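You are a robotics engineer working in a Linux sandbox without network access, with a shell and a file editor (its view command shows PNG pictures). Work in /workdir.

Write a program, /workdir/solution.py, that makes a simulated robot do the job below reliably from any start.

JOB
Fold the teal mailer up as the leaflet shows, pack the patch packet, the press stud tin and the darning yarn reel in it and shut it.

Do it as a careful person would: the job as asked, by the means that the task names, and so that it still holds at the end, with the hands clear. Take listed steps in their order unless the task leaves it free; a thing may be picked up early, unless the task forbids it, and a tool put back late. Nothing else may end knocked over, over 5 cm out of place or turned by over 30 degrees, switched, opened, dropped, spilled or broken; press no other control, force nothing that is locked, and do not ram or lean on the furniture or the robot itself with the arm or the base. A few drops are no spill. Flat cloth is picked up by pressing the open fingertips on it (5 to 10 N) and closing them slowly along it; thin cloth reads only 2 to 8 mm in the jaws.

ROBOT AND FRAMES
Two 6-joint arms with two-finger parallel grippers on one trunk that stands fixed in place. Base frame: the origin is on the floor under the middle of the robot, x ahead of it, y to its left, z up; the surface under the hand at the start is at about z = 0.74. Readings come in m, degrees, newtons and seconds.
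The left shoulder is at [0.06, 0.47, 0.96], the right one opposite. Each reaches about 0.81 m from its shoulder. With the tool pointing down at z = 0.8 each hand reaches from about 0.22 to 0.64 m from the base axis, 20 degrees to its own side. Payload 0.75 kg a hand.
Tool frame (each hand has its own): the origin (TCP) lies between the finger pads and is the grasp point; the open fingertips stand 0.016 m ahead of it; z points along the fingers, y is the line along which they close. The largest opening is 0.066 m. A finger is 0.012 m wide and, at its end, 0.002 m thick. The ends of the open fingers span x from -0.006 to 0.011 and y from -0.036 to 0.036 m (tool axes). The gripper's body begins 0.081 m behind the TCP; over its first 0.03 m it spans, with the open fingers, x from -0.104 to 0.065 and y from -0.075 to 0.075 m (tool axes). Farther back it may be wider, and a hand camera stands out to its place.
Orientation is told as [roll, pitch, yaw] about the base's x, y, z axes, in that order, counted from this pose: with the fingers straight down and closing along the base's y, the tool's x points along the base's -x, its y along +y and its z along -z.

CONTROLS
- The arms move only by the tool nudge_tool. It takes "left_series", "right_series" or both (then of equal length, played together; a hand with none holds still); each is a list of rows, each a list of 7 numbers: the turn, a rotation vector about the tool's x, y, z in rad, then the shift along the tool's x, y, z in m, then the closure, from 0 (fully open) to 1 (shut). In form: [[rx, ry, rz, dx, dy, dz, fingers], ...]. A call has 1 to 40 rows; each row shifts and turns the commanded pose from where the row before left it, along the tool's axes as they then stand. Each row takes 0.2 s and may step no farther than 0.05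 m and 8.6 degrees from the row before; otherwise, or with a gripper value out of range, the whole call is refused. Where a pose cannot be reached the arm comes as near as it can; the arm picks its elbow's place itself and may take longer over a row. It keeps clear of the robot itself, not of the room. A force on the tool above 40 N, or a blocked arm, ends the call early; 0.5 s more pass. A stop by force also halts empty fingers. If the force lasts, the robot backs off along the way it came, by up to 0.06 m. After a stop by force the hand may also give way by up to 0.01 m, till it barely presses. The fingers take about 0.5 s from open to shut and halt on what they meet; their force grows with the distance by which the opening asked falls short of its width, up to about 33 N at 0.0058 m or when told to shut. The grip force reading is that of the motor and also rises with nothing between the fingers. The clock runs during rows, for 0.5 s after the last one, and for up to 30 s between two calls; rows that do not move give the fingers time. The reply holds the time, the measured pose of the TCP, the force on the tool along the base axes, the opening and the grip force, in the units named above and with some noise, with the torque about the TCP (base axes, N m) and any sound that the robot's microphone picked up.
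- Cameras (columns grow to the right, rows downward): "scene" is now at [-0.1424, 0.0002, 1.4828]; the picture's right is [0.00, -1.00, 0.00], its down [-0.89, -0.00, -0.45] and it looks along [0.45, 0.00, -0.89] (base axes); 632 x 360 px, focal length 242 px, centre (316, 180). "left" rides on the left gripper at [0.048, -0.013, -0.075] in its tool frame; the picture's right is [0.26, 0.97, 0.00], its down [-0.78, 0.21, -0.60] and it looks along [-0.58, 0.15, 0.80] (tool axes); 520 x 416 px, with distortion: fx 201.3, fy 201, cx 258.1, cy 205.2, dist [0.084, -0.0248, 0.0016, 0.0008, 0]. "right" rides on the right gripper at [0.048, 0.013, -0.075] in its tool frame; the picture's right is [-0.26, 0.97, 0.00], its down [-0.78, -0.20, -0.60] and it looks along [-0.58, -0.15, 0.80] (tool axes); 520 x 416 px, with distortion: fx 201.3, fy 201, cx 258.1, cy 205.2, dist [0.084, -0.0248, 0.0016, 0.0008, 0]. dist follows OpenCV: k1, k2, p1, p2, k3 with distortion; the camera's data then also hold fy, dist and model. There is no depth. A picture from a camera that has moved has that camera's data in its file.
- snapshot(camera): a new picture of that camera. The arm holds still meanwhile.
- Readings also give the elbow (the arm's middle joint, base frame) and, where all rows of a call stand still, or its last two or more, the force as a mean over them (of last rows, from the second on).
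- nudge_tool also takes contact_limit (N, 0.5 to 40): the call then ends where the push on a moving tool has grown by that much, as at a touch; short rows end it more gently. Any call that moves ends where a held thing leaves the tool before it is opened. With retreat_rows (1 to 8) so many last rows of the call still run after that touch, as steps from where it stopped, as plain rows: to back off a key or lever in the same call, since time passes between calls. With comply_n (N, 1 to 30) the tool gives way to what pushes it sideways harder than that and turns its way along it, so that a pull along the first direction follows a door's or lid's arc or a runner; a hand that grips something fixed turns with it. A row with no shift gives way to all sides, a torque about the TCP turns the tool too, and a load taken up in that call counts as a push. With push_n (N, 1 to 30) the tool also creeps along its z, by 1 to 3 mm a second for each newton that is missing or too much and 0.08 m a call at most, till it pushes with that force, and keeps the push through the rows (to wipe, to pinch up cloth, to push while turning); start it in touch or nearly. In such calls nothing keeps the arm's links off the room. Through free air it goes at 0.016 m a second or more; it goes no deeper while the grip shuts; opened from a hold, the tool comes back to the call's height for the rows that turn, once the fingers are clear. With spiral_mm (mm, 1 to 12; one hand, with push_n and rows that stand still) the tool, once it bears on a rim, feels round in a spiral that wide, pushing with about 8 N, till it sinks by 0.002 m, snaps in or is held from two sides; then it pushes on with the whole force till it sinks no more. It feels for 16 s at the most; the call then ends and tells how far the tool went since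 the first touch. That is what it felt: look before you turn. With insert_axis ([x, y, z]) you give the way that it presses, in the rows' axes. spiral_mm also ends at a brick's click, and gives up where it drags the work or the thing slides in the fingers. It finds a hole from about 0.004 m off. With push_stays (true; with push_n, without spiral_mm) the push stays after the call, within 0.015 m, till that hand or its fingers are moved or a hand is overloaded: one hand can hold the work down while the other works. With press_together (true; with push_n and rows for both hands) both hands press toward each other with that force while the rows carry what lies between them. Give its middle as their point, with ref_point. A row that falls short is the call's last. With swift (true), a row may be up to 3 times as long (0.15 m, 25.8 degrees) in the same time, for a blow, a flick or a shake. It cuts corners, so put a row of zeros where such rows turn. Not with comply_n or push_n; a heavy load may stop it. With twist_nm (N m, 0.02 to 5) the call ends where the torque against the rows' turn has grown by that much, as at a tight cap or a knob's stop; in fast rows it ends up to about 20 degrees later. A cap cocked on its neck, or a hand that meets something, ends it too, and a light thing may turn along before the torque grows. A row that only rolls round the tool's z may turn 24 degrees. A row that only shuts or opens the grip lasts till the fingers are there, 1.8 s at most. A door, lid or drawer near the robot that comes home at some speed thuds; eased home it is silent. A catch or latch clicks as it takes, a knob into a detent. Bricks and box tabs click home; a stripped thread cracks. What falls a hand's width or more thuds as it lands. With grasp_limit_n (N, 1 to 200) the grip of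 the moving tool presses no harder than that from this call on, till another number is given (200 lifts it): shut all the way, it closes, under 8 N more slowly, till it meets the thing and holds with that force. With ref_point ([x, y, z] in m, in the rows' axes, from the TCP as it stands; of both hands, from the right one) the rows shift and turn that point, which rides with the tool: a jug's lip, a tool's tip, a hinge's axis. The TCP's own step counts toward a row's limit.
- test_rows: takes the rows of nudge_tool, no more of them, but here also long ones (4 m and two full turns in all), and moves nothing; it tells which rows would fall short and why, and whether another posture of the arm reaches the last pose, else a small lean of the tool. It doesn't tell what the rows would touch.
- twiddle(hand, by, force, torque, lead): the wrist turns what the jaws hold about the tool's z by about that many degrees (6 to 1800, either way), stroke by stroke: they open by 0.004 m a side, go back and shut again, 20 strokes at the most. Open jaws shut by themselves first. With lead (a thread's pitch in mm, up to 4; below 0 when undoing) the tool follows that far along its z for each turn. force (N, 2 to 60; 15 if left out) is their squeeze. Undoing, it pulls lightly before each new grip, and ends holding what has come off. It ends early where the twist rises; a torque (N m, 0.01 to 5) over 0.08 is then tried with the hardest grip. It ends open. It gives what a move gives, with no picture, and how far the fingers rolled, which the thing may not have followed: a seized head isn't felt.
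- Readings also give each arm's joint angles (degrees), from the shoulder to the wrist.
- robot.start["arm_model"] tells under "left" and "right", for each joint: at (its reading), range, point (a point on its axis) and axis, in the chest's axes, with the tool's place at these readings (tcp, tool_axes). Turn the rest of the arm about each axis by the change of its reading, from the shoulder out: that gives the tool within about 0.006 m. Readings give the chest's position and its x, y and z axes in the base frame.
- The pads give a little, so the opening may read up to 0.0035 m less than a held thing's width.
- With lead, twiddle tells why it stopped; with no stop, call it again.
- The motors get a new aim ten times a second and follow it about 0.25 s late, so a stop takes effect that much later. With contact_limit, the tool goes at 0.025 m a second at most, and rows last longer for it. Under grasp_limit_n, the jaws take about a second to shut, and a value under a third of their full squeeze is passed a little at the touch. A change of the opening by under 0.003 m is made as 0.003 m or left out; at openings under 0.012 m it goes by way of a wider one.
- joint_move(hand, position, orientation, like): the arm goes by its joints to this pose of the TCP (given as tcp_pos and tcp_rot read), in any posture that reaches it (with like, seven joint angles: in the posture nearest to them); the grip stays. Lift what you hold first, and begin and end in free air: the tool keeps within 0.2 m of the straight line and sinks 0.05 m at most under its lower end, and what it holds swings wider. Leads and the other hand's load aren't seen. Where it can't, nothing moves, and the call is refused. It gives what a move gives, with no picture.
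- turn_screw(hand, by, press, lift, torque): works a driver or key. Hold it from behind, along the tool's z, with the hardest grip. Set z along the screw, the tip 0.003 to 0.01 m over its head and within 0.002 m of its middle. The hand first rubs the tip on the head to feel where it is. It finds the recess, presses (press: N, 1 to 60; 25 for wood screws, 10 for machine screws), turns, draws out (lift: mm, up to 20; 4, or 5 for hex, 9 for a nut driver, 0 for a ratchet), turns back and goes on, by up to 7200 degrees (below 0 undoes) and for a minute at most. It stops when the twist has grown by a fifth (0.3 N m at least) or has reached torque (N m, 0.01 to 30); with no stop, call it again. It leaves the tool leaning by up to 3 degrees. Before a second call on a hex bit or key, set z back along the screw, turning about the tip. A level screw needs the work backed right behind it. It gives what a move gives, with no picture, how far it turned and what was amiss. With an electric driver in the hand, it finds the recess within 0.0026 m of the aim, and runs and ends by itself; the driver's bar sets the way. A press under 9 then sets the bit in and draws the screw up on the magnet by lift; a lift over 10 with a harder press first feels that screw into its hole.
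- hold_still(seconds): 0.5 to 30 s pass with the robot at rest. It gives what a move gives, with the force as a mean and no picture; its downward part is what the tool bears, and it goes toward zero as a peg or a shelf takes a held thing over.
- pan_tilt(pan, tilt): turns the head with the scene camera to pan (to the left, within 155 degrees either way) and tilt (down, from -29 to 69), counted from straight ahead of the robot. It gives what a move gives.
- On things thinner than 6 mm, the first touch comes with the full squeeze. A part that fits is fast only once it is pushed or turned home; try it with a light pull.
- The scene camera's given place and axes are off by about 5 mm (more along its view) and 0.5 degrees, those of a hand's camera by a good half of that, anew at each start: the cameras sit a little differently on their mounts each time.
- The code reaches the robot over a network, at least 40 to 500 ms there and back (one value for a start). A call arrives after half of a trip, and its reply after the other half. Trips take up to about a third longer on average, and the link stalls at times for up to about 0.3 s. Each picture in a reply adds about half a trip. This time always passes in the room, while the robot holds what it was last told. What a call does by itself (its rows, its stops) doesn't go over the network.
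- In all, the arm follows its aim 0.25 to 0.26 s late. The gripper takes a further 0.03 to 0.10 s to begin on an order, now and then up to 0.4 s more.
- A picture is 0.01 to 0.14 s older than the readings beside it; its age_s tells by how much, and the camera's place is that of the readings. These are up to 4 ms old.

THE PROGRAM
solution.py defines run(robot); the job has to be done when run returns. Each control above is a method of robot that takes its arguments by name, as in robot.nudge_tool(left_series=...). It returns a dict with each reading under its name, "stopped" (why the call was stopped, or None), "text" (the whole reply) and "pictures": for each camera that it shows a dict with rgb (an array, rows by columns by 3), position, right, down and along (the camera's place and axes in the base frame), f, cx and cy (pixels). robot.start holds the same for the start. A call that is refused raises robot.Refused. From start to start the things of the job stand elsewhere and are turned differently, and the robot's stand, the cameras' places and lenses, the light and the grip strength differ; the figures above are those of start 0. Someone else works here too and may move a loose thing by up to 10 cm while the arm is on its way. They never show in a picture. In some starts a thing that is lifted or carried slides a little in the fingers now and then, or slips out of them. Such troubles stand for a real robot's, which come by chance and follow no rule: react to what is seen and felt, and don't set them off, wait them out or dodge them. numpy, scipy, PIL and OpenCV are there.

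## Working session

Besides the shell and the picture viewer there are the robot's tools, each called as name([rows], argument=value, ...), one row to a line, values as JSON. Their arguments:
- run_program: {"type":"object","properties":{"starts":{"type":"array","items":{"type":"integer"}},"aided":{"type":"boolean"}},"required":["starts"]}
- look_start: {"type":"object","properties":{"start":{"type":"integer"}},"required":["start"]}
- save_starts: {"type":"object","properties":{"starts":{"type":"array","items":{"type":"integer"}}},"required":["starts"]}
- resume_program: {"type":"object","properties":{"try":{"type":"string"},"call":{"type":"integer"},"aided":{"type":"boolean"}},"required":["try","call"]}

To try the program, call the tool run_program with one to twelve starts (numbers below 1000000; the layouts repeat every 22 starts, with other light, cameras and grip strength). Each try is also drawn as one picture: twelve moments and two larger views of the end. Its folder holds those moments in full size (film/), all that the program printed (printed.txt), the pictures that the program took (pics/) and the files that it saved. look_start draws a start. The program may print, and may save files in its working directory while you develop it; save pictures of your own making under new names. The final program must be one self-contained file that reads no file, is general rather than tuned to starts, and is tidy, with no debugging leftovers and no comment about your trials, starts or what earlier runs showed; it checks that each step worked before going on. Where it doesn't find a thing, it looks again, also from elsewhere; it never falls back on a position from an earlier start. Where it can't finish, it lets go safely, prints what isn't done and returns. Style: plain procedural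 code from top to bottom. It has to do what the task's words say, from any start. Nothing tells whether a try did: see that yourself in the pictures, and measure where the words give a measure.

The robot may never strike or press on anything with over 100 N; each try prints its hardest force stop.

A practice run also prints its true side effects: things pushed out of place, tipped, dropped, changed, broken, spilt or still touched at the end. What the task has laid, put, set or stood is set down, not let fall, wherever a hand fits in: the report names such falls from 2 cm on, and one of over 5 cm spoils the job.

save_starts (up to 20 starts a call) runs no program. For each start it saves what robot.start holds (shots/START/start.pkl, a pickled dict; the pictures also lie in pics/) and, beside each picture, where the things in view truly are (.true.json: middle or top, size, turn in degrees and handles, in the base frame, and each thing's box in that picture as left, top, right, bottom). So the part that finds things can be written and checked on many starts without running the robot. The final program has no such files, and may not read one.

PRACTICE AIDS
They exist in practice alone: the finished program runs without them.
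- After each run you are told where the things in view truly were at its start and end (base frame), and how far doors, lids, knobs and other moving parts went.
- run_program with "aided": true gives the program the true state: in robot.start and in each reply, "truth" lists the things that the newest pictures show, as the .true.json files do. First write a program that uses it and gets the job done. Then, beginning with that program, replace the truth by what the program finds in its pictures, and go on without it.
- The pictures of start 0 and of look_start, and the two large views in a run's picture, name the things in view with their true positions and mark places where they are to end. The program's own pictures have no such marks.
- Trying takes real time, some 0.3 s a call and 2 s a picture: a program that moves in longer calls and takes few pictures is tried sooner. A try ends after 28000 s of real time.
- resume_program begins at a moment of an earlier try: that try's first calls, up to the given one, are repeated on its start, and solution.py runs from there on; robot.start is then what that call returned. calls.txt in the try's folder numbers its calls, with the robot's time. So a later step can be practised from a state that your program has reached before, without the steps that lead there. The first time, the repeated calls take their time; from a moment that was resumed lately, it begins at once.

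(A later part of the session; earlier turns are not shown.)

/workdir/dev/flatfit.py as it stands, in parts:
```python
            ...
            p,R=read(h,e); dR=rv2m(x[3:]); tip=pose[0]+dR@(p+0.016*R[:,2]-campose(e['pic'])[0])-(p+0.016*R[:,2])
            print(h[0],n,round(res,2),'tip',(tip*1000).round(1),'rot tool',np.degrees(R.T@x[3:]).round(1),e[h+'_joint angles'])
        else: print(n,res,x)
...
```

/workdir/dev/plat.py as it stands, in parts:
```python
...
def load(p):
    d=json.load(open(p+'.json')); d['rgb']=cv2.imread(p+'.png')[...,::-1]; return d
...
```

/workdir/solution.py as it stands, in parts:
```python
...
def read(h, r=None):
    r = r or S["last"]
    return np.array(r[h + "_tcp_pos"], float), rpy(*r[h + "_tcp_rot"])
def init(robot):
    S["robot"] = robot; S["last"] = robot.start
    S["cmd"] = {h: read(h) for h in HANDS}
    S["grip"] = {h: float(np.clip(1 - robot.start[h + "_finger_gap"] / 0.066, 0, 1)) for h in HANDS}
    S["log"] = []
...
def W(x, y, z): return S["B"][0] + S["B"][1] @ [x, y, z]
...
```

```bash
cd /workdir; cat > d2/a_base.py <<'E'
import cv2
import numpy as np
from scipy.optimize import least_squares
from scipy.spatial.transform import Rotation

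# All lengths are in mm and all angles in degrees, in the table frame: X to the robot's right,
# Y ahead, Z up from the table top. A hand or a side is -1 (left) or +1 (right).
LEFT, RIGHT = -1, 1
HAND = {LEFT: "left", RIGHT: "right"}
TO_TABLE = np.array([[0.0, -1, 0], [1, 0, 0], [0, 0, 1]])
TABLE_Z = 740.0
EYE = np.eye(3)
UP = EYE[2]
S = {}


# ---------------------------------------------------------------- small geometry

def vec(*v):
    return np.array(v, float)


def unit(v):
    return np.asarray(v, float) / np.linalg.norm(v)


def cos(a):
    return np.cos(np.radians(a))


def sin(a):
    return np.sin(np.radians(a))


def wrap(a, period=360):
    return (a + period / 2) % period - period / 2


def turn(v):
    return cv2.Rodrigues(np.radians(np.asarray(v, float)))[0]


def turn_of(R):
    return np.degrees(Rotation.from_matrix(R).as_rotvec())


def rx(a):
    return turn((a, 0, 0))


def ry(a):
    return turn((0, a, 0))


def rz(a):
    return turn((0, 0, a))


def tool(wrist, camera):
    """Tool axes from the direction tip -> wrist and the side that the camera is on."""
    z = -unit(wrist)
    x = unit(vec(*camera) - z * (z @ camera))
    return np.column_stack([x, np.cross(z, x), z])


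def to_table(p):
    return TO_TABLE @ (1000 * np.asarray(p, float)) - TABLE_Z * UP


# ---------------------------------------------------------------- the arms

TIP = 16.0
WRIST = 216.0
UPPER_ARM = vec(59.5, 0, 300)
FOREARM = 300.0
JOINT_LOW = vec(-172, -101, 5, -170, -101, -170)
JOINT_HIGH = vec(172, 67, 175, 170, 122, 170)
JOINT_STIFFNESS = vec(100, 265, 227, 25, 70, 10)


def shoulder(s):
    return vec(470 * s, 60, 220)


def chain(s, q):
    """Fingertip pose, and the point and axis of each joint."""
    R1 = rz(90 + s * q[0]) @ ry(q[1])
    R2 = R1 @ ry(q[2])
    R3 = R2 @ rz(s * q[3])
    R = R3 @ ry(q[4]) @ rz(s * q[5])
    base = shoulder(s)
    elbow = base + R1 @ UPPER_ARM
    wrist = elbow + FOREARM * R2[:, 2]
    points = np.array([base, base, elbow, wrist, wrist, wrist])
    axes = np.array([s * UP, R1[:, 1], R1[:, 1], s * R2[:, 2], R3[:, 1], s * R[:, 2]])
    return wrist + WRIST * R[:, 2], R, points, axes


def fk(s, q):
    return chain(s, q)[:2]


def postures(s, p, R):
    """Both wrist postures that put the fingertips at a pose."""
    w = p - WRIST * R[:, 2] - shoulder(s)
    upper = np.linalg.norm(UPPER_ARM)
    kink = np.degrees(np.arctan2(UPPER_ARM[0], UPPER_ARM[2]))
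    e = np.arccos(np.clip((w @ w - upper ** 2 - FOREARM ** 2) / (2 * upper * FOREARM), -1, 1))
    lean = np.arctan2(np.hypot(w[0], w[1]), w[2]) - np.arctan2(FOREARM * np.sin(e), upper + FOREARM * np.cos(e))
    heading = np.degrees(np.arctan2(-w[0], w[1]))
    q1, q2 = np.degrees(lean) - kink, np.degrees(e) + kink
    M = (rz(90 + heading) @ ry(q1 + q2)).T @ R
    a, b, c = np.degrees([np.arctan2(M[1, 2], M[0, 2]), np.arccos(np.clip(M[2, 2], -1, 1)), np.arctan2(M[2, 1], -M[2, 0])])
    return [vec(s * heading, q1, q2, s * a, b, s * c), vec(s * heading, q1, q2, wrap(s * a + 180), -b, wrap(s * c + 180))]


def ik(s, p, R, near):
    """The joints for a pose that follow on from those given."""
    return min((near + wrap(q - near) for q in postures(s, p, R)), key=lambda q: abs(q - near).sum())


def best_posture(s, p, R):
    return min(postures(s, p, R), key=lambda q: np.maximum(np.maximum(q - JOINT_HIGH, JOINT_LOW - q), 0).sum() + (q[4] < 0))


def joint_torques(s, q, force):
    p, _, points, axes = chain(s, q)
    return np.cross(axes, p - points) @ force / 1000


# ---------------------------------------------------------------- the mailer

CARD = 2.8
MID = CARD / 2


def make_panels():
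    """Name -> parent, a point on the crease, its axis and the outline, all on the flat blank."""
    panels = {
        "base": (None, None, None, [(-93.3, -54), (93.3, -54), (93.3, 54), (-93.3, 54)]),
        "front": ("base", (0, -54), (-1, 0), [(-90, -111.5), (-10.5, -111.5), (-7, -104), (0, -101), (7, -104),
                                              (10.5, -111.5), (90, -111.5), (90, -54), (-90, -54)]),
        "back": ("base", (0, 54), (1, 0), [(-90, 54), (90, 54), (90, 111.8), (-90, 111.8)]),
        "lid": ("back", (0, 111.8), (1, 0), [(-82.5, 111.8), (82.5, 111.8), (82.5, 216.4), (-82.5, 216.4)]),
        "tuck": ("lid", (0, 216.4), (1, 0), [(-76.5, 216.4), (76.5, 216.4), (76.5, 250), (72.5, 260), (66, 265.5), (57, 268),
                                             (-57, 268), (-66, 265.5), (-72.5, 260), (-76.5, 250)]),
    }
    paired = [
        ("front ear", "front", [(90, -109.7), (113, -108.7), (137.3, -95), (137.3, -57.3), (90, -57.3)]),
        ("back ear", "back", [(90, 57.3), (137.3, 57.3), (137.3, 95), (113, 108.7), (90, 109.7)]),
        ("wing", "lid", [(82.5, 116), (99, 124), (107, 131), (116, 142), (128.5, 161), (128.5, 193), (82.5, 208)]),
        ("outer", "base", [(93.3, -55.5), (151.4, -55.5), (151.4, 55.5), (93.3, 55.5)]),
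        ("top", "outer", [(151.4, -52), (158.1, -52), (158.1, 52), (151.4, 52)]),
        ("inner", "top", [(158.1, -51.5), (213.5, -48.3), (213.5, 48.3), (158.1, 51.5)]),
    ]
    for name, parent, outline in paired:
        for s in (LEFT, RIGHT):
            mirrored = [(s * x, y) for x, y in outline][::s]
            panels[side(s, name)] = (parent if parent in panels else side(s, parent), (s * outline[0][0], 0), (0, -s), mirrored)
    return panels


def side(s, name):
    return HAND[s] + " " + name


PANELS = make_panels()
CREASES = list(PANELS)[1:]


def frames(box):
    """For each panel, the motion that takes it from the flat blank to where it is."""
    out = {"base": (box["p"], box["R"])}
    for name in CREASES:
        parent, point, axis, _ = PANELS[name]
        point, R = vec(*point, MID), turn(box[name] * vec(*axis, 0))
        p0, R0 = out[parent]
        out[name] = (p0 + R0 @ (point - R @ point), R0 @ R)
    return out


def flat_box(x, y, yaw=0):
    return dict({name: 0.0 for name in CREASES}, p=vec(x, y, 0), R=rz(yaw))


def tipped(box, point, rotation, shift=(0, 0, 0)):
    """The box turned about one of its points by a rotation vector in its own axes, then shifted."""
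    R = box["R"] @ turn(rotation)
    return dict(box, R=R, p=box["p"] + (box["R"] - R) @ vec(*point) + shift)
E
cat > d2/b_move.py <<'E'


# ---------------------------------------------------------------- moving

def joints_read(s):
    return np.delete(np.array(S["reply"][HAND[s] + "_joint angles"], float), 2)


def pose_read(s):
    roll, pitch, yaw = S["reply"][HAND[s] + "_tcp_rot"]
    R = TO_TABLE @ rz(yaw) @ ry(pitch) @ rx(roll) @ np.diag([-1.0, 1, -1])
    return to_table(S["reply"][HAND[s] + "_tcp_pos"]) + TIP * R[:, 2], R


def motor_joints(s):
    return ik(s, *pose_read(s), joints_read(s))


def gap(s):
    return 1000 * S["reply"][HAND[s] + "_finger_gap"]


def tip_pose(s):
    q = motor_joints(s)
    return fk(s, q + joint_error(s, q))


def take_over(s):
    """Go on from where the hand is."""
    S["command"][s] = pose_read(s)
    q = motor_joints(s)
    S["joints"][s] = q + joint_error(s, q)
    S["aim"][s] = dict(S["aim"].get(s, dict(gap=min(gap(s), 66.0))), p=tip_pose(s)[0], R=tip_pose(s)[1], push=np.zeros(3))
    S["heading"][s] = np.full(6, 0.5)


def begin(robot):
    S.update(robot=robot, reply=robot.start, command={}, joints={}, aim={}, heading={}, hold={}, heard="")
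    for s in HAND:
        take_over(s)


def row_to(s, aim):
    """The row that takes the true fingertips to an aim, allowing for the joints' error, friction and give."""
    q = ik(s, aim["p"], aim["R"], S["joints"][s])
    S["heading"][s] = rising = np.clip(S["heading"][s] + (q - S["joints"][s]) / 0.15, 0, 1)
    S["joints"][s], S["aim"][s] = q, aim
    lag = rising * S["lag"][s][0] + (1 - rising) * S["lag"][s][1]
    give = np.degrees(joint_torques(s, q, aim["push"]) / JOINT_STIFFNESS)
    p, R = fk(s, q - joint_error(s, q) - lag + give)
    p0, R0 = S["command"][s]
    tcp = p0 - TIP * R0[:, 2]
    shift, spin = R0.T @ (p - TIP * R[:, 2] - tcp), turn_of(R0.T @ R)
    shift *= min(1, 49.5 / (np.linalg.norm(shift) + 1e-9))
    spin *= min(1, 8.5 / (np.linalg.norm(spin) + 1e-9))
    R = R0 @ turn(spin)
    S["command"][s] = (tcp + R0 @ shift + TIP * R[:, 2], R)
    return [float(v) for v in (*np.radians(spin), *(shift / 1000), np.clip(1 - aim["gap"] / 66, 0, 1))]


def play(tracks, **options):
    """Runs a list of aims for each hand, one aim a row. Tells whether all rows ran."""
    count = max(len(track) for track in tracks.values())
    for first in range(0, count, 40):
        series = {HAND[s] + "_series": [row_to(s, track[min(i, len(track) - 1)]) for i in range(first, min(first + 40, count))]
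                  for s, track in tracks.items()}
        S["reply"] = S["robot"].nudge_tool(**series, **options)
        S["heard"] += S["reply"]["text"]
        dev_after()
        if S["reply"]["stopped"]:
            for s in tracks:
                take_over(s)
            return False
    return True


def between(s, a, b, q, count):
    """Aims from a to b: a straight line for the tips; wide turns go by the joints, so as to stay within their ranges."""
    spin = turn_of(a["R"].T @ b["R"])
    goal = ik(s, b["p"], b["R"], q)
    wide = np.linalg.norm(spin) > 60 or (goal > JOINT_HIGH).any() or (goal < JOINT_LOW).any()
    if wide:
        goal = best_posture(s, b["p"], b["R"])
    steps = np.arange(1, count + 1) / count
    turns = [fk(s, q + (goal - q) * u)[1] if wide else a["R"] @ turn(spin * u) for u in steps]
    return [dict({k: a[k] + (b[k] - a[k]) * u for k in ("p", "gap", "push")}, R=R) for u, R in zip(steps, turns)], goal


def move(ways, step=25, **options):
    """Takes each hand through its list of goals; the hands reach goals of the same number together."""
    tracks = {s: [] for s in ways}
    last = {s: (S["aim"][s], S["joints"][s]) for s in ways}
    for i in range(max(len(way) for way in ways.values())):
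        goals = {s: dict(last[s][0], **(way[i] if i < len(way) else {})) for s, way in ways.items()}
        count = 1
        for s, goal in goals.items():
            aim, q = last[s]
            probe = [aim] + between(s, aim, goal, q, 6)[0]
            swing = 6 * max(np.linalg.norm(turn_of(a["R"].T @ b["R"])) for a, b in zip(probe, probe[1:]))
            count = max(count, goal.pop("rows", 1), int(np.ceil(max(np.linalg.norm(goal["p"] - aim["p"]) / step, swing / 7.5))))
        for s, goal in goals.items():
            aims, q = between(s, last[s][0], goal, last[s][1], count)
            tracks[s] += aims
            last[s] = (aims[-1], q)
    dev_check(tracks, None)
    return play(tracks, **options)


def on(panel, point, R=None, box=None, **more):
    """A goal given on the flat blank, riding with a panel."""
    p0, R0 = frames(box or S["box"])[panel]
    return dict(more, p=p0 + R0 @ vec(*point), **({} if R is None else {"R": R0 @ R}))


def backed(goal, distance, **more):
    return dict(goal, p=goal["p"] - distance * goal["R"][:, 2], **more)


def follow(*boxes, step=18, swing=6, push=None, **options):
    """Takes the mailer through the given shapes and places; the hands that hold it ride with their panels."""
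    tracks, shapes = {s: [] for s in S["hold"]}, []
    for b in boxes:
        a = S["box"]
        spin = turn_of(a["R"].T @ b["R"])
        blend = lambda u: dict({k: a[k] + (b[k] - a[k]) * u for k in ["p"] + CREASES}, R=a["R"] @ turn(spin * u))
        count = 1
        for hold in S["hold"].values():
            probe = [on(*hold, box=blend(u)) for u in np.linspace(0, 1, 5)]
            for g, h in zip(probe, probe[1:]):
                count = max(count, 4 * np.linalg.norm(h["p"] - g["p"]) / step, 4 * np.linalg.norm(turn_of(g["R"].T @ h["R"])) / swing)
        count = int(np.ceil(count))
        for i in range(1, count + 1):
            shapes.append(blend(i / count))
            for s, hold in S["hold"].items():
                tracks[s].append(dict(S["aim"][s], **on(*hold, box=shapes[-1]), push=vec(*(push or {}).get(s, (0, 0, 0)))))
        S["box"] = b
    dev_check(tracks, shapes)
    return play(tracks, **options)


def shaped(**angles):
    return dict(S["box"], **angles)
E
cat > d2/c_dev.py <<'E'

import pickle, sys
np.set_printoptions(precision=1, suppress=True, linewidth=200)
DRY = "dry" in globals()
if not DRY:
    def print(*a): open("out.txt", "a").write(" ".join(str(x) for x in a) + "\n")
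    def dev_check(tracks, shapes): pass
LOG = []; HIST = {}
KEEP = ("command", "joints", "aim", "heading", "hold", "box", "cal", "lag", "items", "edge", "head", "work")
def dev_after():
    if DRY: return
    for l in S["reply"]["text"].split("\n"):
        if l and not l.startswith(("t:", "left_", "right_", "chest", "head pan", "left joints", "right joints")): print("   >>", l)
def mark(name):
    if DRY: print("==", name, round(S["reply"]["t"])); return
    HIST[name] = pickle.dumps({k: S[k] for k in KEEP if k in S}); pickle.dump(HIST, open("state.pkl", "wb")); pickle.dump(LOG, open("log.pkl", "wb"))
    print("== MARK", name, "t", S["reply"]["t"])
def resume(robot, run, name):
    import glob
    begin_dev(robot); HIST.update(pickle.load(open(glob.glob("/workdir/runs/" + run + "*")[0] + "/state.pkl", "rb"))); S.update(pickle.loads(HIST[name]))
TRUE = {"front wall": ("front", (0, -82.75)), "back wall": ("back", (0, 82.9)), "lid": ("lid", (0, 164.1)), "tuck flap": ("tuck", (0, 242))}
for _s in HAND:
    for _a, _b, _c in (("front ear", "front ear", (113.6, -81.6)), ("back ear", "back ear", (113.6, 81.6)), ("outer wall", "outer", (122.4, 0)), ("wall top", "top", (154.8, 0)), ("inner wall", "inner", (186.5, 0)), ("lid wing", "wing", (103.4, 165))):
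        TRUE[side(_s, _a)] = (side(_s, _b), (_s * _c[0], _c[1]))
def true_box(truth, box):
    T = {t["name"].replace("teal mailer ", ""): t for t in truth}; box = dict(box); pts = []
    for k, (name, c) in TRUE.items():
        if k in T: box[name] = T[k]["now"]; pts.append((name, vec(*c, MID), to_table(T[k]["centre"])))
    if "teal mailer" in T: pts.append(("base", vec(0, 0, MID), to_table(T["teal mailer"]["centre"])))
    if len(pts) < 3: return box
    F = frames(dict(box, p=np.zeros(3), R=EYE)); A = np.array([F[n][0] + F[n][1] @ c for n, c, _ in pts]); B = np.array([p for _, _, p in pts])
    x = least_squares(lambda x: np.r_[(A @ turn(x[3:]).T + x[:3] - B).ravel(), (x[3:] - turn_of(box["R"])) * 0.02], np.r_[box["p"], turn_of(box["R"])], loss="soft_l1", f_scale=0.5).x
    return dict(box, p=x[:3], R=turn(x[3:]), seen=[n for n, _, _ in pts])
def short(n): return n.replace("left ", "L").replace("right ", "R").replace("front ear", "fe").replace("back ear", "be")
def peek(tag="", cams=("scene",), adopt=False):
    if DRY: return S["box"]
    box = S.get("truebox", S.get("box") or flat_box(0, 350)); seen = set()
    for c in cams:
        r = S["robot"].snapshot(camera=c); box = true_box(r["truth"], box); seen |= set(box.pop("seen", []))
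        LOG.append(dict(tag=tag, cam=c, pic=r["pictures"][c], truth=r["truth"], reply={k: v for k, v in S["reply"].items() if k not in ("pictures", "arm_model")}, state={k: S[k] for k in KEEP if k in S and k in ("box",)}, hold=dict(S["hold"]), true=box))
        for t in r["truth"]:
            if t["name"] in ("patch packet", "press stud tin", "darning yarn reel"): S.setdefault("trueitems", {})[t["name"]] = (to_table(t["centre"]), t["yaw"], t["tilt"])
    S["truebox"] = box
    print(tag, "#%d" % (len(LOG) - 1), "t", round(S["reply"]["t"]), "p", box["p"], "r", turn_of(box["R"]), " ".join("%s=%.0f%s" % (short(k), box[k], "" if k in seen else "?") for k in CREASES if abs(box[k]) > 1.5))
    for s, hold in S["hold"].items():
        p0, R0 = frames(box)[hold[0]]; p, R = tip_pose(s)
        print("     hold", HAND[s], hold[0], "dp", R0.T @ (p - p0) - hold[1], "dr", turn_of(R0.T @ R @ hold[2].T), "gap %.1f" % gap(s), "err", p - S["aim"][s]["p"], "F", (TO_TABLE @ S["reply"][HAND[s] + "_ft_force"]).round())
    if adopt: S["box"] = dict(box)
    return box
def joint_error(s, q):
    p, R, points, axes = chain(s, q); d = S["cal"][s].copy(); w = points[3] - shoulder(s)
    d[1] += 4 * (np.hypot(w[0], w[1]) / 1000 - 0.45); d[2] -= 0.9 * (sin(q[1] + q[2]) - 0.85); d[4] -= 1.5 * np.hypot(R[0, 2], R[1, 2]) * cos(q[3])
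    return d
def begin_dev(robot):
    S["cal"] = {LEFT: vec(-1.1, 0, -0.2, 3.5, 0, 1.1), RIGHT: vec(-0.7, 0.5, -0.6, 1.7, 0.9, 1.0)}
    S["lag"] = {s: np.array([[-0.15, -0.7, -0.2, 0.0, -0.25, -0.25], [0.2, 1.55, 0.6, 0.4, 0.3, 0.3]]) for s in HAND}
    begin(robot)
E
cat > d2/dry.py <<'E'
# dry run: python3 d2/dry.py  (runs solution.py on a perfect fake robot, prints clearances per move)
import sys, functools, pickle
from scipy.spatial import ConvexHull
dry = True
exec(open(sys.argv[1] if len(sys.argv) > 1 else '/workdir/solution.py').read())
def boxpts(x, y, z): return [(a, b, c) for a in x for b in y for c in z]
def hulls(s, gap):
    g = gap / 2; H = {}
    for t, k in ((1, "f+"), (-1, "f-")):
        H[k] = boxpts((-6, 6), (t * g, t * (g + 2)), (16,)) + boxpts((-22, 24), (t * g, t * (g + 19)), (-47,)) + boxpts((-22, 28), (t * g, t * (g + 23)), (-58,)) + boxpts((-22, 20), (t * g, t * (g + 23)), (-81,))
    H["rail"] = boxpts((-24, 20), (-75, 75), (-81, -111)); H["motor"] = boxpts((-28, 28), (-32, 32), (-111, -222)); y = 15 * s
    H["cam"] = boxpts((42, 65), (y - 12, y + 12), (-73, -97)) + boxpts((20,), (y - 5, y + 5), (-90, -98))
    H["bump"] = [(x, y, z) for y in (-21, 21) for x, z in ((-63, -114), (-102, -96), (-111, -117), (-73, -140), (-30, -114), (-30, -135))]
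    return {k: np.array(v, float) - [0, 0, 16] for k, v in H.items()}
def _samp(P, d=7):
    P = np.array(P, float); out = []
    for a, b in zip(P, np.roll(P, -1, 0)):
        k = max(1, int(np.linalg.norm(b - a) / 4)); out += [a + (b - a) * i / k for i in range(k)]
    out += [(x, y) for x in np.arange(P[:, 0].min() + 2, P[:, 0].max(), d) for y in np.arange(P[:, 1].min() + 2, P[:, 1].max(), d) if cv2.pointPolygonTest(P.astype(np.float32), (x, y), False) > 0]
    return np.c_[np.array(out), np.full(len(out), 1.4)]
SAMP = {k: _samp(v[3]) for k, v in PANELS.items()}
@functools.lru_cache(None)
def planes(s, gap): return {k: np.unique(ConvexHull(v).equations.round(4), axis=0) for k, v in hulls(s, gap).items()}
@functools.lru_cache(None)
def hpts(s, gap):
    o = []
    for v in hulls(s, gap).values():
        for t in ConvexHull(v).simplices:
            a, b, c = v[t]; o += [a, b, c] + [x * u + y * (1 - u) for u in (.25, .5, .75) for x, y in ((a, b), (b, c), (a, c))]
    return np.unique(np.array(o).round(1), axis=0)
def dist(s, aim, P, parts):
    Q = (P - aim["p"]) @ aim["R"]; best = (999, "", 0)
    for k, E in planes(s, max(3, round(aim["gap"]))).items():
        if k[0] not in parts: continue
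        d = (Q @ E[:, :3].T + E[:, 3]).max(1); i = d.argmin()
        if d[i] < best[0]: best = (d[i], k, i)
    return best
FRAMES = []
def dev_check(tracks, shapes):
    n = max(len(t) for t in tracks.values()); W = {}; qs = dict(S["joints"])
    def note(k, v, what=""):
        if k not in W or v < W[k][0]: W[k] = (v, what)
    for i in range(n):
        box = shapes[i] if shapes else S.get("box") or flat_box(0, 350); F = frames(box)
        C = np.vstack([SAMP[k] @ F[k][1].T + F[k][0] for k in PANELS]); N = np.concatenate([[k] * len(SAMP[k]) for k in PANELS])
        aims = {s: tracks[s][min(i, len(tracks[s]) - 1)] if s in tracks else S["aim"][s] for s in HAND}
        pts = {s: hpts(s, max(3, round(a["gap"]))) @ a["R"].T + a["p"] for s, a in aims.items()}
        FRAMES.append((box, aims))
        if shapes: note("boxz", C[:, 2].min() - 1.4, short(N[C[:, 2].argmin()]))
        note("hands", min(dist(LEFT, aims[LEFT], pts[RIGHT], "frmcb")[0], dist(RIGHT, aims[RIGHT], pts[LEFT], "frmcb")[0]), "@%d" % i)
        for s in tracks:
            h = HAND[s][0].upper(); a = aims[s]; P = pts[s]; body = hpts(s, max(3, round(a["gap"])))[:, 2] < -45
            d, k, j = dist(s, a, C, "rmcb"); note(h + "body", d - 1.4, "%s/%s@%d" % (k, short(N[j]), i))
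            m = N != (S["hold"][s][0] if s in S["hold"] else "")
            d, k, j = dist(s, a, C[m], "f"); note(h + "fing", d - 1.4, "%s@%d" % (short(N[m][j]), i))
            note(h + "table", P[body, 2].min()); note(h + "plat", np.maximum(P[:, 1] - 179, P[:, 2] - 95).min())
            q = ik(s, a["p"], a["R"], qs[s]); note(h + "jump", 25 - abs(q - qs[s]).max(), "@%d" % i); qs[s] = q
            mg = np.minimum(JOINT_HIGH - q, q - JOINT_LOW); note(h + "joint", mg.min(), "q%d=%d@%d" % (mg.argmin(), q[mg.argmin()], i)); note(h + "q4", abs(q[4]))
            note(h + "reach", 605 - np.linalg.norm(a["p"] - WRIST * a["R"][:, 2] - shoulder(s)))
    lim = dict(boxz=-1, hands=25, body=18, fing=4, table=25, plat=20, jump=3, joint=8, q4=12, reach=25)
    import inspect; fr = [f for f in inspect.stack() if f.function not in ("dev_check", "move", "follow", "<module>")][0]
    bad = " ".join("%s=%.0f%s" % (k, v, "(" + w + ")" if w else "") for k, (v, w) in W.items() if v < lim[k if k in lim else k[1:]])
    if bad: print("  f%d-%d %s:%d" % (len(FRAMES) - n, len(FRAMES) - 1, fr.function, fr.lineno), bad)
class Fake:
    class Refused(Exception): pass
    def __init__(self):
        self.start = pickle.load(open('/workdir/shots/6/start.pkl', 'rb')); self.r = dict(self.start)
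    def nudge_tool(self, left_series=None, right_series=None, **kw):
        self.r = dict(self.r, t=self.r["t"] + 0.2 * len(left_series or right_series) + 0.8, stopped=None, text="")
        for s in HAND:
            q = S["joints"][s] - joint_error(s, S["joints"][s]); p, R = fk(s, q); h = HAND[s]
            self.r[h + "_tcp_pos"] = TO_TABLE.T @ (p - TIP * R[:, 2] + TABLE_Z * UP) / 1000
            self.r[h + "_tcp_rot"] = Rotation.from_matrix(TO_TABLE.T @ R @ np.diag([-1., 1, -1])).as_euler("xyz", degrees=True)
            self.r[h + "_joint angles"] = np.insert(q, 2, 0); self.r[h + "_finger_gap"] = max(S["aim"][s]["gap"], 2.2) / 1000
        return self.r
    def pan_tilt(self, **kw): return self.r
    def hold_still(self, seconds): return self.r
def draw(idx, name='/workdir/v/a.png'):
    rows = []
    for i in idx:
        box, aims = FRAMES[i]; F = frames(box); row = []
        for V in (np.array([[1, 0, 0], [0, -1, 0]]), np.array([[1, 0, 0], [0, 0, -1]]), np.array([[0, 1, 0], [0, 0, -1]])):
            im = np.full((300, 480, 3), 255, np.uint8); f = lambda P: (((P - [0, 375, 0]) @ V.T) * 0.8 + [240, 170 if V[1, 1] else 290]).astype(np.int32)
            for k, v in PANELS.items(): cv2.polylines(im, [f(np.c_[v[3], np.full(len(v[3]), 1.4)] @ F[k][1].T + F[k][0])], True, (120, 120, 0))
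            for s, a in aims.items():
                for P in hulls(s, a["gap"]).values(): cv2.polylines(im, [cv2.convexHull(f(P @ a["R"].T + a["p"]))], True, (0, 0, 200) if s > 0 else (200, 0, 0))
            cv2.putText(im, str(i), (3, 15), 0, 0.5, (0, 0, 0)); row.append(im)
        rows.append(np.hstack(row))
    cv2.imwrite(name, np.vstack(rows))
run(Fake())
if len(sys.argv) > 2: draw([int(a) for a in sys.argv[2:]])
E
cat > d2/d_steps.py <<'E'


# ---------------------------------------------------------------- steps

NO_PUSH = np.zeros(3)
FLAT = tool((0, 0, 1), (0, 1, 0))


def parked(s):
    return dict(p=vec(300 * s, 330, 240), R=tool((0.15 * s, 0, 1), (-0.6 * s, 0.8, 0)), push=NO_PUSH)


def drag(x, y, yaw):
    def spots(box, z, **more):
        return {s: on("base", (70 * s, 0, z), tool((0.45 * s, -0.2, 1), (-0.6 * s, 0.8, 0)), box=box, **more) for s in HAND}
    old, new = S["box"], flat_box(x, y, yaw)
    stages = [spots(old, 50, gap=0), spots(old, 10), spots(old, 1, rows=2), spots(old, 1, rows=2, push=-6 * UP)]
    move({s: [g[s] for g in stages] for s in HAND})
    move({s: [g, {}] for s, g in spots(new, 1).items()}, step=10)
    S["box"] = new
    move({s: [spots(new, 3, rows=2, push=NO_PUSH)[s], spots(new, 50)[s]] for s in HAND})


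def lid_grip(s):
    return "lid", vec(68 * s, 170, MID), tool((s * cos(15), sin(15), 0), (0, 1, 0))


def front_grip(s):
    return "front", vec(35 * s, -72, MID), tool((s * sin(30), -cos(30), 0), (-s, 0, 0))


def pinch(s, grip, via=(), distance=70, opening=66):
    goal = on(*grip)
    move({s: [*via, backed(goal, distance, gap=opening), goal]})
    move({s: [dict(gap=0, rows=4), dict(rows=2)]})
    S["hold"][s] = grip


def let_go(s, distance=70, opening=45, then=()):
    S["hold"].pop(s)
    move({s: [dict(gap=opening, rows=3, push=NO_PUSH), {}, backed(S["aim"][s], distance, gap=opening, push=NO_PUSH), *then]})


def seesaw():
    flat = S["box"]
    R = tool((0.3, 0.42, 1), (0, 1, 0))
    press = lambda z, **more: on("base", (35, -103, z), R, box=flat, **more)
    raised = tipped(flat, (0, 222 - flat["p"][1], 0), (28, 0, 0))
    ready = backed(on(*lid_grip(LEFT), box=raised), 90, gap=66)
    move({RIGHT: [on("base", (110, 20, 100)), on("base", (60, -40, 100), R), press(25), press(4, rows=3), press(-12, rows=5)],
          LEFT: [on("base", (-150, 60, 150)), ready]})
    S["box"] = raised
    peek("seesaw", adopt=True)
    pinch(LEFT, lid_grip(LEFT))
    peek("pinched")
    move({RIGHT: [press(10, rows=3), on("base", (45, -95, 50), box=flat), on("base", (130, -60, 190), box=flat), parked(RIGHT)]})


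def walls():
    home = flat_box(0, 375)
    shown = tipped(home, (0, 170, 0), (-25, 0, 0), (0, 0, 105))
    follow(tipped(home, (0, -110, 0), (20, 0, 0), (0, -40, 25)), tipped(home, (0, 0, 0), (0, 0, 0), (0, 0, 110)), shown)
    peek("shown", ("scene", "left"))
    grip = front_grip(RIGHT)
    pinch(RIGHT, grip, via=[dict(backed(on(*grip), 70), p=vec(170, 280, 290))])
    peek("both", ("scene", "right"))
    mark("both")
    follow(dict(home, p=vec(0, 375, 50), R=rx(-10), front=35, back=30), dict(home, p=vec(0, 375, 8), front=60, back=60))
    peek("60")
    follow(dict(home, p=vec(0, 375, 1), front=60, back=108, lid=5))
    peek("back108", ("scene", "left"))
    follow(shaped(back=80, lid=0), shaped(back=80, lid=0, front=108))
    peek("front108")
    follow(shaped(back=87, front=88))
    peek("87")
    let_go(LEFT, 80)
    peek("free", ("scene", "left", "right"))
    mark("walls")
E
cat > d2/r1.py <<'E'
def run(robot):
    begin_dev(robot)
    S["box"] = flat_box(22, 371, -2)
    move({s: [parked(s)] for s in HAND})
    robot.pan_tilt(pan=0, tilt=52)
    peek("start", adopt=True)
    drag(0, 300, 0); peek("drag", adopt=True)
    drag(0, 291, 1); peek("drag", adopt=True)
    seesaw()
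    mark("lid")
    walls()
E
cat > mk.sh <<'E'
cat d2/a_base.py d2/b_move.py d2/c_dev.py d2/d_steps.py d2/$1.py > solution.py
E
sh mk.sh r1; python3 d2/dry.py solution.py
```

```text
  f0-19 run:470 Ljoint=2(q5=168@19) Rjoint=2(q5=168@19)
  f20-75 drag:406 Lfing=-2(base@53) Ljump=-6(@44) Ljoint=-171(q3=-340@49) Lq4=8 Rfing=-3(base@53) Rjump=-13(@45) Rjoint=-168(q3=-338@49) Rq4=6
  f76-84 drag:407 Lfing=-3(base@2) Ltable=22 Lplat=-3 Ljump=-18(@7) Ljoint=-128(q3=-298@0) Lq4=3 Rfing=-3(base@5) Rplat=-3 Rjump=-49(@6) Rjoint=-118(q3=-288@0) Rq4=3
  f85-88 drag:409 Lfing=-2(base@0) Lplat=-3 Ljoint=5(q3=-165@3) Lq4=9 Rfing=-2(base@0) Rplat=-3 Rjoint=5(q3=-165@3) Rq4=9
  f89-95 drag:406 Lfing=-2(base@4) Lplat=-3 Ljoint=5(q3=-165@0) Lq4=8 Rfing=-3(base@4) Rplat=-3 Rjoint=5(q3=-165@0) Rq4=8
  f96-98 drag:407 Lfing=-3(base@0) Lplat=-12 Lq4=7 Rfing=-2(base@1) Rplat=-9 Rq4=8
  f99-102 drag:409 Lfing=-2(base@0) Lplat=-12 Ljoint=1(q3=-168@3) Lq4=7 Rfing=-2(base@0) Rplat=-9 Rjoint=5(q3=-164@3) Rq4=8
  f103-174 seesaw:438 Rfing=-5(front@71) Rtable=24 Rplat=4 Rjoint=6(q3=-163@0) Ljump=1(@15) Ljoint=-96(q3=266@58) Lq4=9
  f175-212 pinch:422 Lbody=8(bump/Linner@25) Lfing=2(Lwing@17) Ljoint=-113(q5=282@37)
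  f213-247 pinch:423 Lbody=-10(bump/Linner@4) Lfing=-10(Lwing@30) Ljoint=-105(q3=274@32)
  f248-305 seesaw:444 Rbody=5(cam/base@0) Rfing=4(front@0) Rplat=4 Rjoint=-18(q3=187@57)
== lid 72
  f306-318 walls:450 boxz=-9(front) Lfing=0(Lwing@11) Ltable=16 Ljoint=-108(q3=278@12) Lreach=15
  f319-387 pinch:422 Rjoint=-121(q3=-290@68)
  f388-407 pinch:423 Rbody=-1(bump/Rinner@12) Rfing=-13(Rfe@12) Rjump=-4(@12) Rjoint=-133(q5=-302@17)
== both 96
  f408-422 walls:456 Lfing=0(Lwing@10) Ltable=12 Ljoint=-107(q3=276@0) Lreach=11 Rplat=1 Rjoint=-130(q5=-300@0)
  f423-431 walls:458 Lfing=0(Lwing@2) Ljoint=-129(q3=298@8) Rplat=8 Rjoint=-94(q5=-263@0)
  f432-446 walls:460 Lfing=0(Lwing@5) Ljoint=-125(q3=294@0) Rbody=10(rail/Rwing@14) Rplat=8 Rjump=-62(@8) Rjoint=-97(q5=-267@8) Rq4=1
  f447-450 walls:462 Lfing=0(Lwing@1) Ljoint=-112(q3=281@3) Rbody=18(rail/lid@0) Rjoint=-91(q5=-260@3)
  f451-482 let_go:429 Lbody=4(cam/tuck@8) Lfing=-10(Lwing@22) Ljump=1(@16) Ljoint=-103(q3=272@0)
== walls 115
```

```bash
cd /workdir; cat > d2/q.py <<'E'
import sys
src=open('/workdir/d2/dry.py').read().split('class Fake')[0].replace("exec(open(sys.argv[1] if len(sys.argv) > 1 else '/workdir/solution.py').read())","exec(''.join(open('/workdir/d2/%s.py'%f).read() for f in ('a_base','b_move','c_dev','d_steps')))")
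exec(src)
def cloud(box,skip=()):
    F=frames(box); ks=[k for k in PANELS if k not in skip]
    return np.vstack([SAMP[k]@F[k][1].T+F[k][0] for k in ks]),np.concatenate([[k]*len(SAMP[k]) for k in ks])
def rep(tag,s,g,box,gp=3,skip=()):
    a=dict(g,gap=gp); C,N=cloud(box); d,k,j=dist(s,a,C,"rmcb"); C2,N2=cloud(box,skip); d2,k2,j2=dist(s,a,C2,"f"); H=hpts(s,gp); P=H@a["R"].T+a["p"]
    print("%-14s"%tag,"body %3.0f %-12s fing %3.0f %-7s tab %3.0f plat %3.0f reach %3.0f"%(d-1.4,k+"/"+short(N[j]),d2-1.4,short(N2[j2]),P[H[:,2]<-45,2].min(),np.maximum(P[:,1]-179,P[:,2]-95).min(),605-np.linalg.norm(a["p"]-WRIST*a["R"][:,2]-shoulder(s))),*[q[3:].round().astype(int) for q in postures(s,a["p"],a["R"])])
E
cat > d2/t1.py <<'E'
exec(open('/workdir/d2/q.py').read())
home=flat_box(0,375); fl=flat_box(0,294)
St=[("seesaw",tipped(fl,(0,-72,0),(28,0,0))),("level",dict(home,p=vec(0,375,110))),("shown",tipped(home,(0,170,0),(-25,0,0),(0,0,105))),("35/30",dict(home,p=vec(0,375,50),R=rx(-10),front=35,back=30)),("60",dict(home,front=60,back=60)),("b108",dict(home,front=60,back=108,lid=5)),("f108",dict(home,front=108,back=80)),("90",dict(home,front=90,back=90))]
for be,cam in ((0,-1),(10,-1),(15,1)):
    print("L",be,cam)
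    for n,b in St: rep(n,LEFT,on("lid",(-68,170,MID),tool((-cos(be),sin(be),0),(0,cam,0)),box=b),b,skip=("lid","left wing"))
for ga,cam in ((25,1),(40,1),(30,-1)):
    print("R",ga,cam)
    for n,b in St[2:]: rep(n,RIGHT,on("front",(35,-72,MID),tool((sin(ga),-cos(ga),0),(cam,0,0)),box=b),b,skip=("front","right front ear"))
E
python3 d2/t1.py
```

```text
L 0 -1
seesaw         body  18 cam/Lbe      fing  36 tuck    tab  39 plat 186 reach 173 [113  77 -90] [-67 -77  90]
level          body  18 cam/Lbe      fing  36 tuck    tab  36 plat 301 reach  74 [104  74 -43] [-76 -74 137]
shown          body  18 cam/Lbe      fing  36 tuck    tab  28 plat 309 reach  73 [104  74 -18] [-76 -74 162]
35/30          body  18 cam/Lbe      fing  36 tuck    tab   4 plat 288 reach  74 [105  75 -66] [-75 -75 114]
60             body  18 cam/Lbe      fing  36 tuck    tab  47 plat 233 reach 124 [ 109   76 -115] [-71 -76  65]
b108           body  18 cam/Lbe      fing  36 tuck    tab  40 plat 131 reach 212 [117  79 178] [-63 -79  -2]
f108           body  18 cam/Lbe      fing  36 tuck    tab  52 plat 193 reach 161 [ 112   76 -140] [-68 -76  40]
90             body  18 cam/Lbe      fing  36 tuck    tab  52 plat 175 reach 179 [ 114   77 -153] [-66 -77  27]
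L 10 -1
seesaw         body  32 rail/Lwing   fing  32 tuck    tab  47 plat 200 reach 147 [100  77 -80] [-80 -77 100]
level          body  32 rail/Lwing   fing  32 tuck    tab  36 plat 317 reach  39 [ 95  82 -32] [-85 -82 148]
shown          body  32 rail/Lwing   fing  32 tuck    tab  19 plat 324 reach  37 [100  83 -10] [-80 -83 170]
35/30          body  32 rail/Lwing   fing  32 tuck    tab  10 plat 304 reach  44 [ 94  79 -55] [-86 -79 125]
60             body  32 rail/Lwing   fing  32 tuck    tab  61 plat 242 reach 113 [  97   71 -106] [-83 -71  74]
b108           body  32 rail/Lwing   fing  32 tuck    tab  55 plat 123 reach 231 [119  67 179] [-61 -67  -1]
f108           body  32 rail/Lwing   fing  32 tuck    tab  68 plat 196 reach 161 [ 103   68 -133] [-77 -68  47]
90             body  32 rail/Lwing   fing  32 tuck    tab  69 plat 175 reach 185 [ 107   67 -147] [-73 -67  33]
L 15 1
seesaw         body  31 rail/Lwing   fing  28 tuck    tab  50 plat 182 reach 132 [ 94  77 104] [-86 -77 -76]
level          body  31 rail/Lwing   fing  28 tuck    tab  36 plat 293 reach  20 [ 92  86 154] [-88 -86 -26]
shown          body  31 rail/Lwing   fing  28 tuck    tab  16 plat 292 reach  19 [ 98  88 175] [-82 -88  -5]
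35/30          body  31 rail/Lwing   fing  28 tuck    tab  12 plat 283 reach  28 [ 89  82 131] [-91 -82 -49]
60             body  31 rail/Lwing   fing  28 tuck    tab  28 plat 244 reach 106 [91 70 80] [ -89  -70 -100]
b108           body  25 bump/Linner  fing  28 tuck    tab  35 plat 120 reach 238 [119  61   1] [ -61  -61 -179]
f108           body  31 rail/Lwing   fing  28 tuck    tab  40 plat 197 reach 159 [98 64 52] [ -82  -64 -128]
90             body  31 rail/Lwing   fing  28 tuck    tab  45 plat 175 reach 186 [103  62  37] [ -77  -62 -143]
R 25 1
shown          body  21 cam/Rfe      fing  12 base    tab 174 plat  79 reach 243 [-101   45   50] [  79  -45 -130]
35/30          body  21 cam/Rfe      fing  12 base    tab  77 plat   2 reach 244 [-105   30   67] [  75  -30 -113]
60             body  21 cam/Rfe      fing  12 base    tab  43 plat   5 reach 227 [-103   14   68] [  77  -14 -112]
b108           body  21 cam/Rfe      fing  12 base    tab  43 plat   5 reach 227 [-103   14   68] [  77  -14 -112]
f108           body   9 rail/lid     fing  10 base    tab  51 plat 101 reach 130 [ 40  50 -66] [-140  -50  114]
90             body  21 cam/Rfe      fing  12 base    tab  58 plat  67 reach 173 [ 33  28 -65] [-147  -28  115]
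R 40 1
shown          body   4 cam/Rfe      fing  11 base    tab 167 plat  72 reach 281 [-136   36   77] [  44  -36 -103]
35/30          body   4 cam/Rfe      fing  11 base    tab  64 plat   2 reach 279 [-154   32  109] [ 26 -32 -71]
60             body   4 cam/Rfe      fing  11 base    tab  26 plat  12 reach 259 [-178   24  137] [  2 -24 -43]
b108           body   4 cam/Rfe      fing  11 base    tab  26 plat  12 reach 259 [-178   24  137] [  2 -24 -43]
f108           body   4 cam/Rfe      fing   9 base    tab  39 plat  95 reach 168 [ 67  43 -94] [-113  -43   86]
90             body   4 cam/Rfe      fing  11 base    tab  46 plat  67 reach 209 [  84   25 -117] [-96 -25  63]
R 30 -1
shown          body  25 rail/Rfe     fing  11 base    tab 171 plat  76 reach 257 [-111   41 -123] [ 69 -41  57]
35/30          body  25 rail/Rfe     fing  11 base    tab  71 plat   2 reach 257 [-122   29  -98] [ 58 -29  82]
60             body  25 rail/Rfe     fing  11 base    tab  36 plat   8 reach 239 [-136   14  -81] [ 44 -14  99]
b108           body  25 rail/Rfe     fing  11 base    tab  36 plat   8 reach 239 [-136   14  -81] [ 44 -14  99]
f108           body  10 rail/Rwing   fing   9 base    tab  44 plat  98 reach 144 [ 49  46 105] [-131  -46  -75]
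90             body  25 rail/Rfe     fing  11 base    tab  51 plat  67 reach 186 [ 48  25 100] [-132  -25  -80]
```

```bash
cd /workdir; python3 - <<'E'
s=open('d2/d_steps.py').read()
s=s.replace("(-0.6 * s, 0.8, 0)","(0.6 * s, -0.8, 0)")
s=s.replace('vec(68 * s, 170, MID), tool((s * cos(15), sin(15), 0), (0, 1, 0))','vec(66 * s, 172, MID), tool((s * cos(5), sin(5), 0), (0, -1, 0))')
s=s.replace('''def front_grip(s):
    return "front", vec(35 * s, -72, MID), tool((s * sin(30), -cos(30), 0), (-s, 0, 0))''','''def front_grip(s, lean):
    return "front", vec(35 * s, -74, MID), tool((s * sin(lean), -cos(lean), 0), (s, 0, 0))''')
a=s.index("def walls")
s=s[:a]+'''def walls():
    home = flat_box(0, 378)
    shown = tipped(home, (0, 170, 0), (-25, 0, 0), (0, -15, 115))
    follow(tipped(home, (0, -110, 0), (22, 0, 0), (0, -60, 25)), tipped(home, (0, 0, 0), (0, 0, 0), (0, -20, 125)), shown)
    peek("shown", ("scene", "left"))
    grip = front_grip(RIGHT, 5)
    pinch(RIGHT, grip, via=[dict(backed(on(*grip), 70), p=vec(150, 260, 330))])
    peek("both", ("scene", "right"))
    mark("both")
    follow(dict(home, p=vec(0, 378, 90), R=rx(-14), front=35, back=30), dict(home, p=vec(0, 378, 30), R=rx(-5), front=65, back=58))
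    peek("60")
    follow(dict(home, p=vec(0, 378, 20), front=108, back=60))
    peek("front108")
    follow(dict(home, p=vec(0, 378, 25), R=rx(-5), front=74, back=75), dict(home, p=vec(0, 378, 30), R=rx(-15), front=74, back=108, lid=4))
    peek("back108", ("scene", "left"))
    follow(dict(home, p=vec(0, 378, 15), R=rx(-3), front=80, back=87), dict(home, front=87, back=87))
    peek("87")
    let_go(LEFT, 80)
    peek("free", ("scene", "left", "right"))
    let_go(RIGHT, 60, opening=30)
    peek("free", ("scene", "right"))
    mark("walls")
'''
open('d2/d_steps.py','w').write(s)
E
sh mk.sh r1; python3 d2/dry.py solution.py
```

```text
  f9-27 drag:406 Lfing=-2(base@16) Rfing=-3(base@16)
  f28-36 drag:407 Lfing=-3(front@5) Lq4=8 Rfing=-3(base@5) Rq4=8
  f37-40 drag:409 Lfing=-2(base@0) Lq4=9 Rfing=-2(base@0) Rq4=9
  f41-47 drag:406 Lfing=-2(base@4) Lq4=8 Rfing=-3(base@4) Rq4=8
  f48-50 drag:407 Lfing=-3(base@0) Lq4=7 Rfing=-2(base@1) Rq4=8
  f51-54 drag:409 Lfing=-2(base@0) Lq4=7 Rfing=-2(base@0) Rq4=8
  f55-94 seesaw:438 Rfing=-5(front@39) Rtable=24 Rplat=4
  f99-104 pinch:423 Lfing=0(lid@3)
  f105-136 seesaw:444 Rbody=5(cam/base@0) Rfing=4(front@0) Rplat=4
== lid 36
  f137-148 walls:450 boxz=-5(front) Lfing=0(Lwing@11) Ljoint=3(q1=64@11)
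  f172-177 pinch:423 Rfing=0(front@3)
== both 47
  f178-191 walls:456 Lfing=0(Lwing@12) Ljoint=1(q1=65@3)
  f192-198 walls:458 Lfing=0(Lwing@1)
  f199-208 walls:460 Lfing=0(Lwing@4) Rbody=11(rail/tuck@9)
  f209-212 walls:462 Lfing=0(Lwing@3)
  f221-227 let_go:429 Rfing=4(front@0)
== walls 62
```

```bash
cd /workdir; sed -i 's/tool((0.45 \* s, -0.2, 1), (0.6 \* s, -0.8, 0))/tool((0.3 * s, -0.05, 1), (0.6 * s, -0.8, 0))/; s/(0, -60, 25))/(0, -65, 32))/; s/(0, -20, 125))/(0, -25, 140))/; s/(0, -15, 115))/(0, -25, 130))/; s/p=vec(0, 378, 90), R=rx(-14)/p=vec(0, 370, 110), R=rx(-14)/' d2/d_steps.py; sh mk.sh r1; python3 d2/dry.py solution.py
cat > o.sh <<'E'
cat $(ls -d runs/${2:-*}* | tail -1)/out.txt | tail -n ${1:-100} | cut -c1-230
E
```

```text
  f9-27 drag:406 Lfing=-2(base@16) Rfing=-2(base@16)
  f28-36 drag:407 Lfing=-3(front@5) Rfing=-3(base@4)
  f37-40 drag:409 Lfing=-1(base@0) Rfing=-2(base@0)
  f41-47 drag:406 Lfing=-2(base@4) Rfing=-2(base@4)
  f48-50 drag:407 Lfing=-2(base@0) Rfing=-2(base@1)
  f51-54 drag:409 Lfing=-1(base@0) Rfing=-2(base@0)
  f55-93 seesaw:438 Rfing=-5(front@38) Rtable=24 Rplat=4
  f98-103 pinch:423 Lfing=0(lid@3)
  f104-135 seesaw:444 Rbody=5(cam/base@0) Rfing=4(front@0) Rplat=4
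== lid 36
  f136-147 walls:450 boxz=-3(front) Lfing=0(Lwing@11) Ljoint=7(q1=60@10)
  f171-176 pinch:423 Rfing=0(front@3)
== both 47
  f177-190 walls:456 Lfing=0(Lwing@7) Ljoint=5(q1=61@2)
  f191-197 walls:458 Lfing=0(Lwing@1)
  f198-207 walls:460 Lfing=0(Lwing@4) Rbody=11(rail/tuck@9)
  f208-211 walls:462 Lfing=0(Lwing@3)
  f220-226 let_go:429 Rfing=4(front@0)
== walls 61
```

run_program(starts=[6], aided=true)

```text
start 6: the program ran to its end; ended at 65 s after 40 calls; force stops 0; side effects: none; picture: runs/016_start6/film.png
truly, at the start (base frame, m): teal mailer middle [0.371, -0.022, 0.741], turned -92.0 degrees; patch packet middle [0.523, 0.274, 0.749], turned 18.0 degrees; teal mailer inside top [0.375, -0.022, 0.743], turned -92.0 degrees; press stud tin middle [0.378, -0.311, 0.75], turned -125.0 degrees; darning yarn reel middle [0.505, -0.221, 0.755], turned -123.0 degrees; teal mailer right front ear middle [0.286, -0.133, 0.741], turned to -0.0 degrees (shut 90.0, open 0.0); teal mailer right outer wall middle [0.367, -0.144, 0.741], turned to -0.0 degrees (shut 90.0, open 0.0); teal mailer right wall top middle [0.367, -0.176, 0.741], turned to 0.0 degrees (shut 90.0, open 0.0); teal mailer right inner wall middle [0.366, -0.208, 0.741], turned to 0.0 degrees (shut 90.0, open 0.0); teal mailer left outer wall middle [0.375, 0.101, 0.741], turned to -0.0 degrees (shut 90.0, open 0.0); teal mailer left front ear middle [0.293, 0.094, 0.741], turned to -0.0 degrees (shut 90.0, open 0.0); teal mailer left wall top middle [0.376, 0.133, 0.741], turned to 0.0 degrees (shut 90.0, open 0.0); teal mailer right back ear middle [0.449, -0.138, 0.741], turned to 0.0 degrees (shut 90.0, open 0.0); teal mailer front wall middle [0.288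, -0.019, 0.741], turned to 0.0 degrees (shut 90.0, open 0.0); teal mailer left inner wall middle [0.377, 0.165, 0.741], turned to 0.0 degrees (shut 90.0, open 0.0); teal mailer left back ear middle [0.456, 0.09, 0.741], turned to 0.0 degrees (shut 90.0, open 0.0)
truly, at the end (base frame, m): teal mailer middle [0.389, 0.008, 0.741], turned -88.0 degrees; patch packet middle [0.523, 0.274, 0.749], turned 18.0 degrees; teal mailer inside top [0.393, 0.008, 0.743], turned -88.0 degrees; press stud tin middle [0.378, -0.311, 0.75], turned -125.0 degrees; darning yarn reel middle [0.505, -0.221, 0.755], turned -123.0 degrees; teal mailer front wall middle [0.317, 0.005, 0.764], turned to 51.5 degrees (shut 90.0, open 0.0); teal mailer right front ear middle [0.322, -0.108, 0.763], turned to 0.2 degrees (shut 90.0, open 0.0); teal mailer left lid wing middle [0.514, 0.116, 0.823], turned to 1.3 degrees (shut 90.0, open 0.0); teal mailer left back ear middle [0.457, 0.124, 0.762], turned to 0.0 degrees (shut 90.0, open 0.0); teal mailer left wall top middle [0.383, 0.163, 0.742], turned to -0.0 degrees (shut 90.0, open 0.0); teal mailer right outer wall middle [0.394, -0.114, 0.742], turned to 0.6 degrees (shut 90.0, open 0.0); teal mailer left outer wall middle [0.384, 0.13, 0.742], turned to 0.0 degrees (shut 90.0, open 0.0); teal mailer left inner wall middle [0.381, 0.194, 0.742], turned to -0.0 degrees (shut 90.0, open 0.0); teal mailer right wall top middle [0.395, -0.147, 0.742], turned to -0.0 degrees (shut 90.0, open 0.0); teal mailer left front ear middle [0.313, 0.119, 0.763], turned to 0.0 degrees (shut 90.0, open 0.0); teal mailer back wall middle [0.463, 0.011, 0.763], turned to 46.5 degrees (shut 90.0, open 0.0)
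truly, parts that move: teal mailer right front ear turns from 90 (shut) to 0 (open) degrees: -0 at the start, -0 to 0.2 on the way, 0.2 at the end; teal mailer right outer wall turns from 90 (shut) to 0 (open) degrees: -0 at the start, -0 to 1.1 on the way, 0.6 at the end; teal mailer right wall top turns from 90 (shut) to 0 (open) degrees: 0 at the start, 0 to 0 on the way, -0 at the end; teal mailer right inner wall turns from 90 (shut) to 0 (open) degrees: 0 at the start, 0 to 0 on the way, -0 at the end; teal mailer left outer wall turns from 90 (shut) to 0 (open) degrees: -0 at the start, -0 to 0.1 on the way, 0 at the end; teal mailer left front ear turns from 90 (shut) to 0 (open) degrees: -0 at the start, -0 to -0 on the way, 0 at the end; teal mailer left wall top turns from 90 (shut) to 0 (open) degrees: 0 at the start, 0 to 0 on the way, -0 at the end; teal mailer right back ear turns from 90 (shut) to 0 (open) degrees: 0 at the start, 0 to 0 on the way, 0 at the end
```

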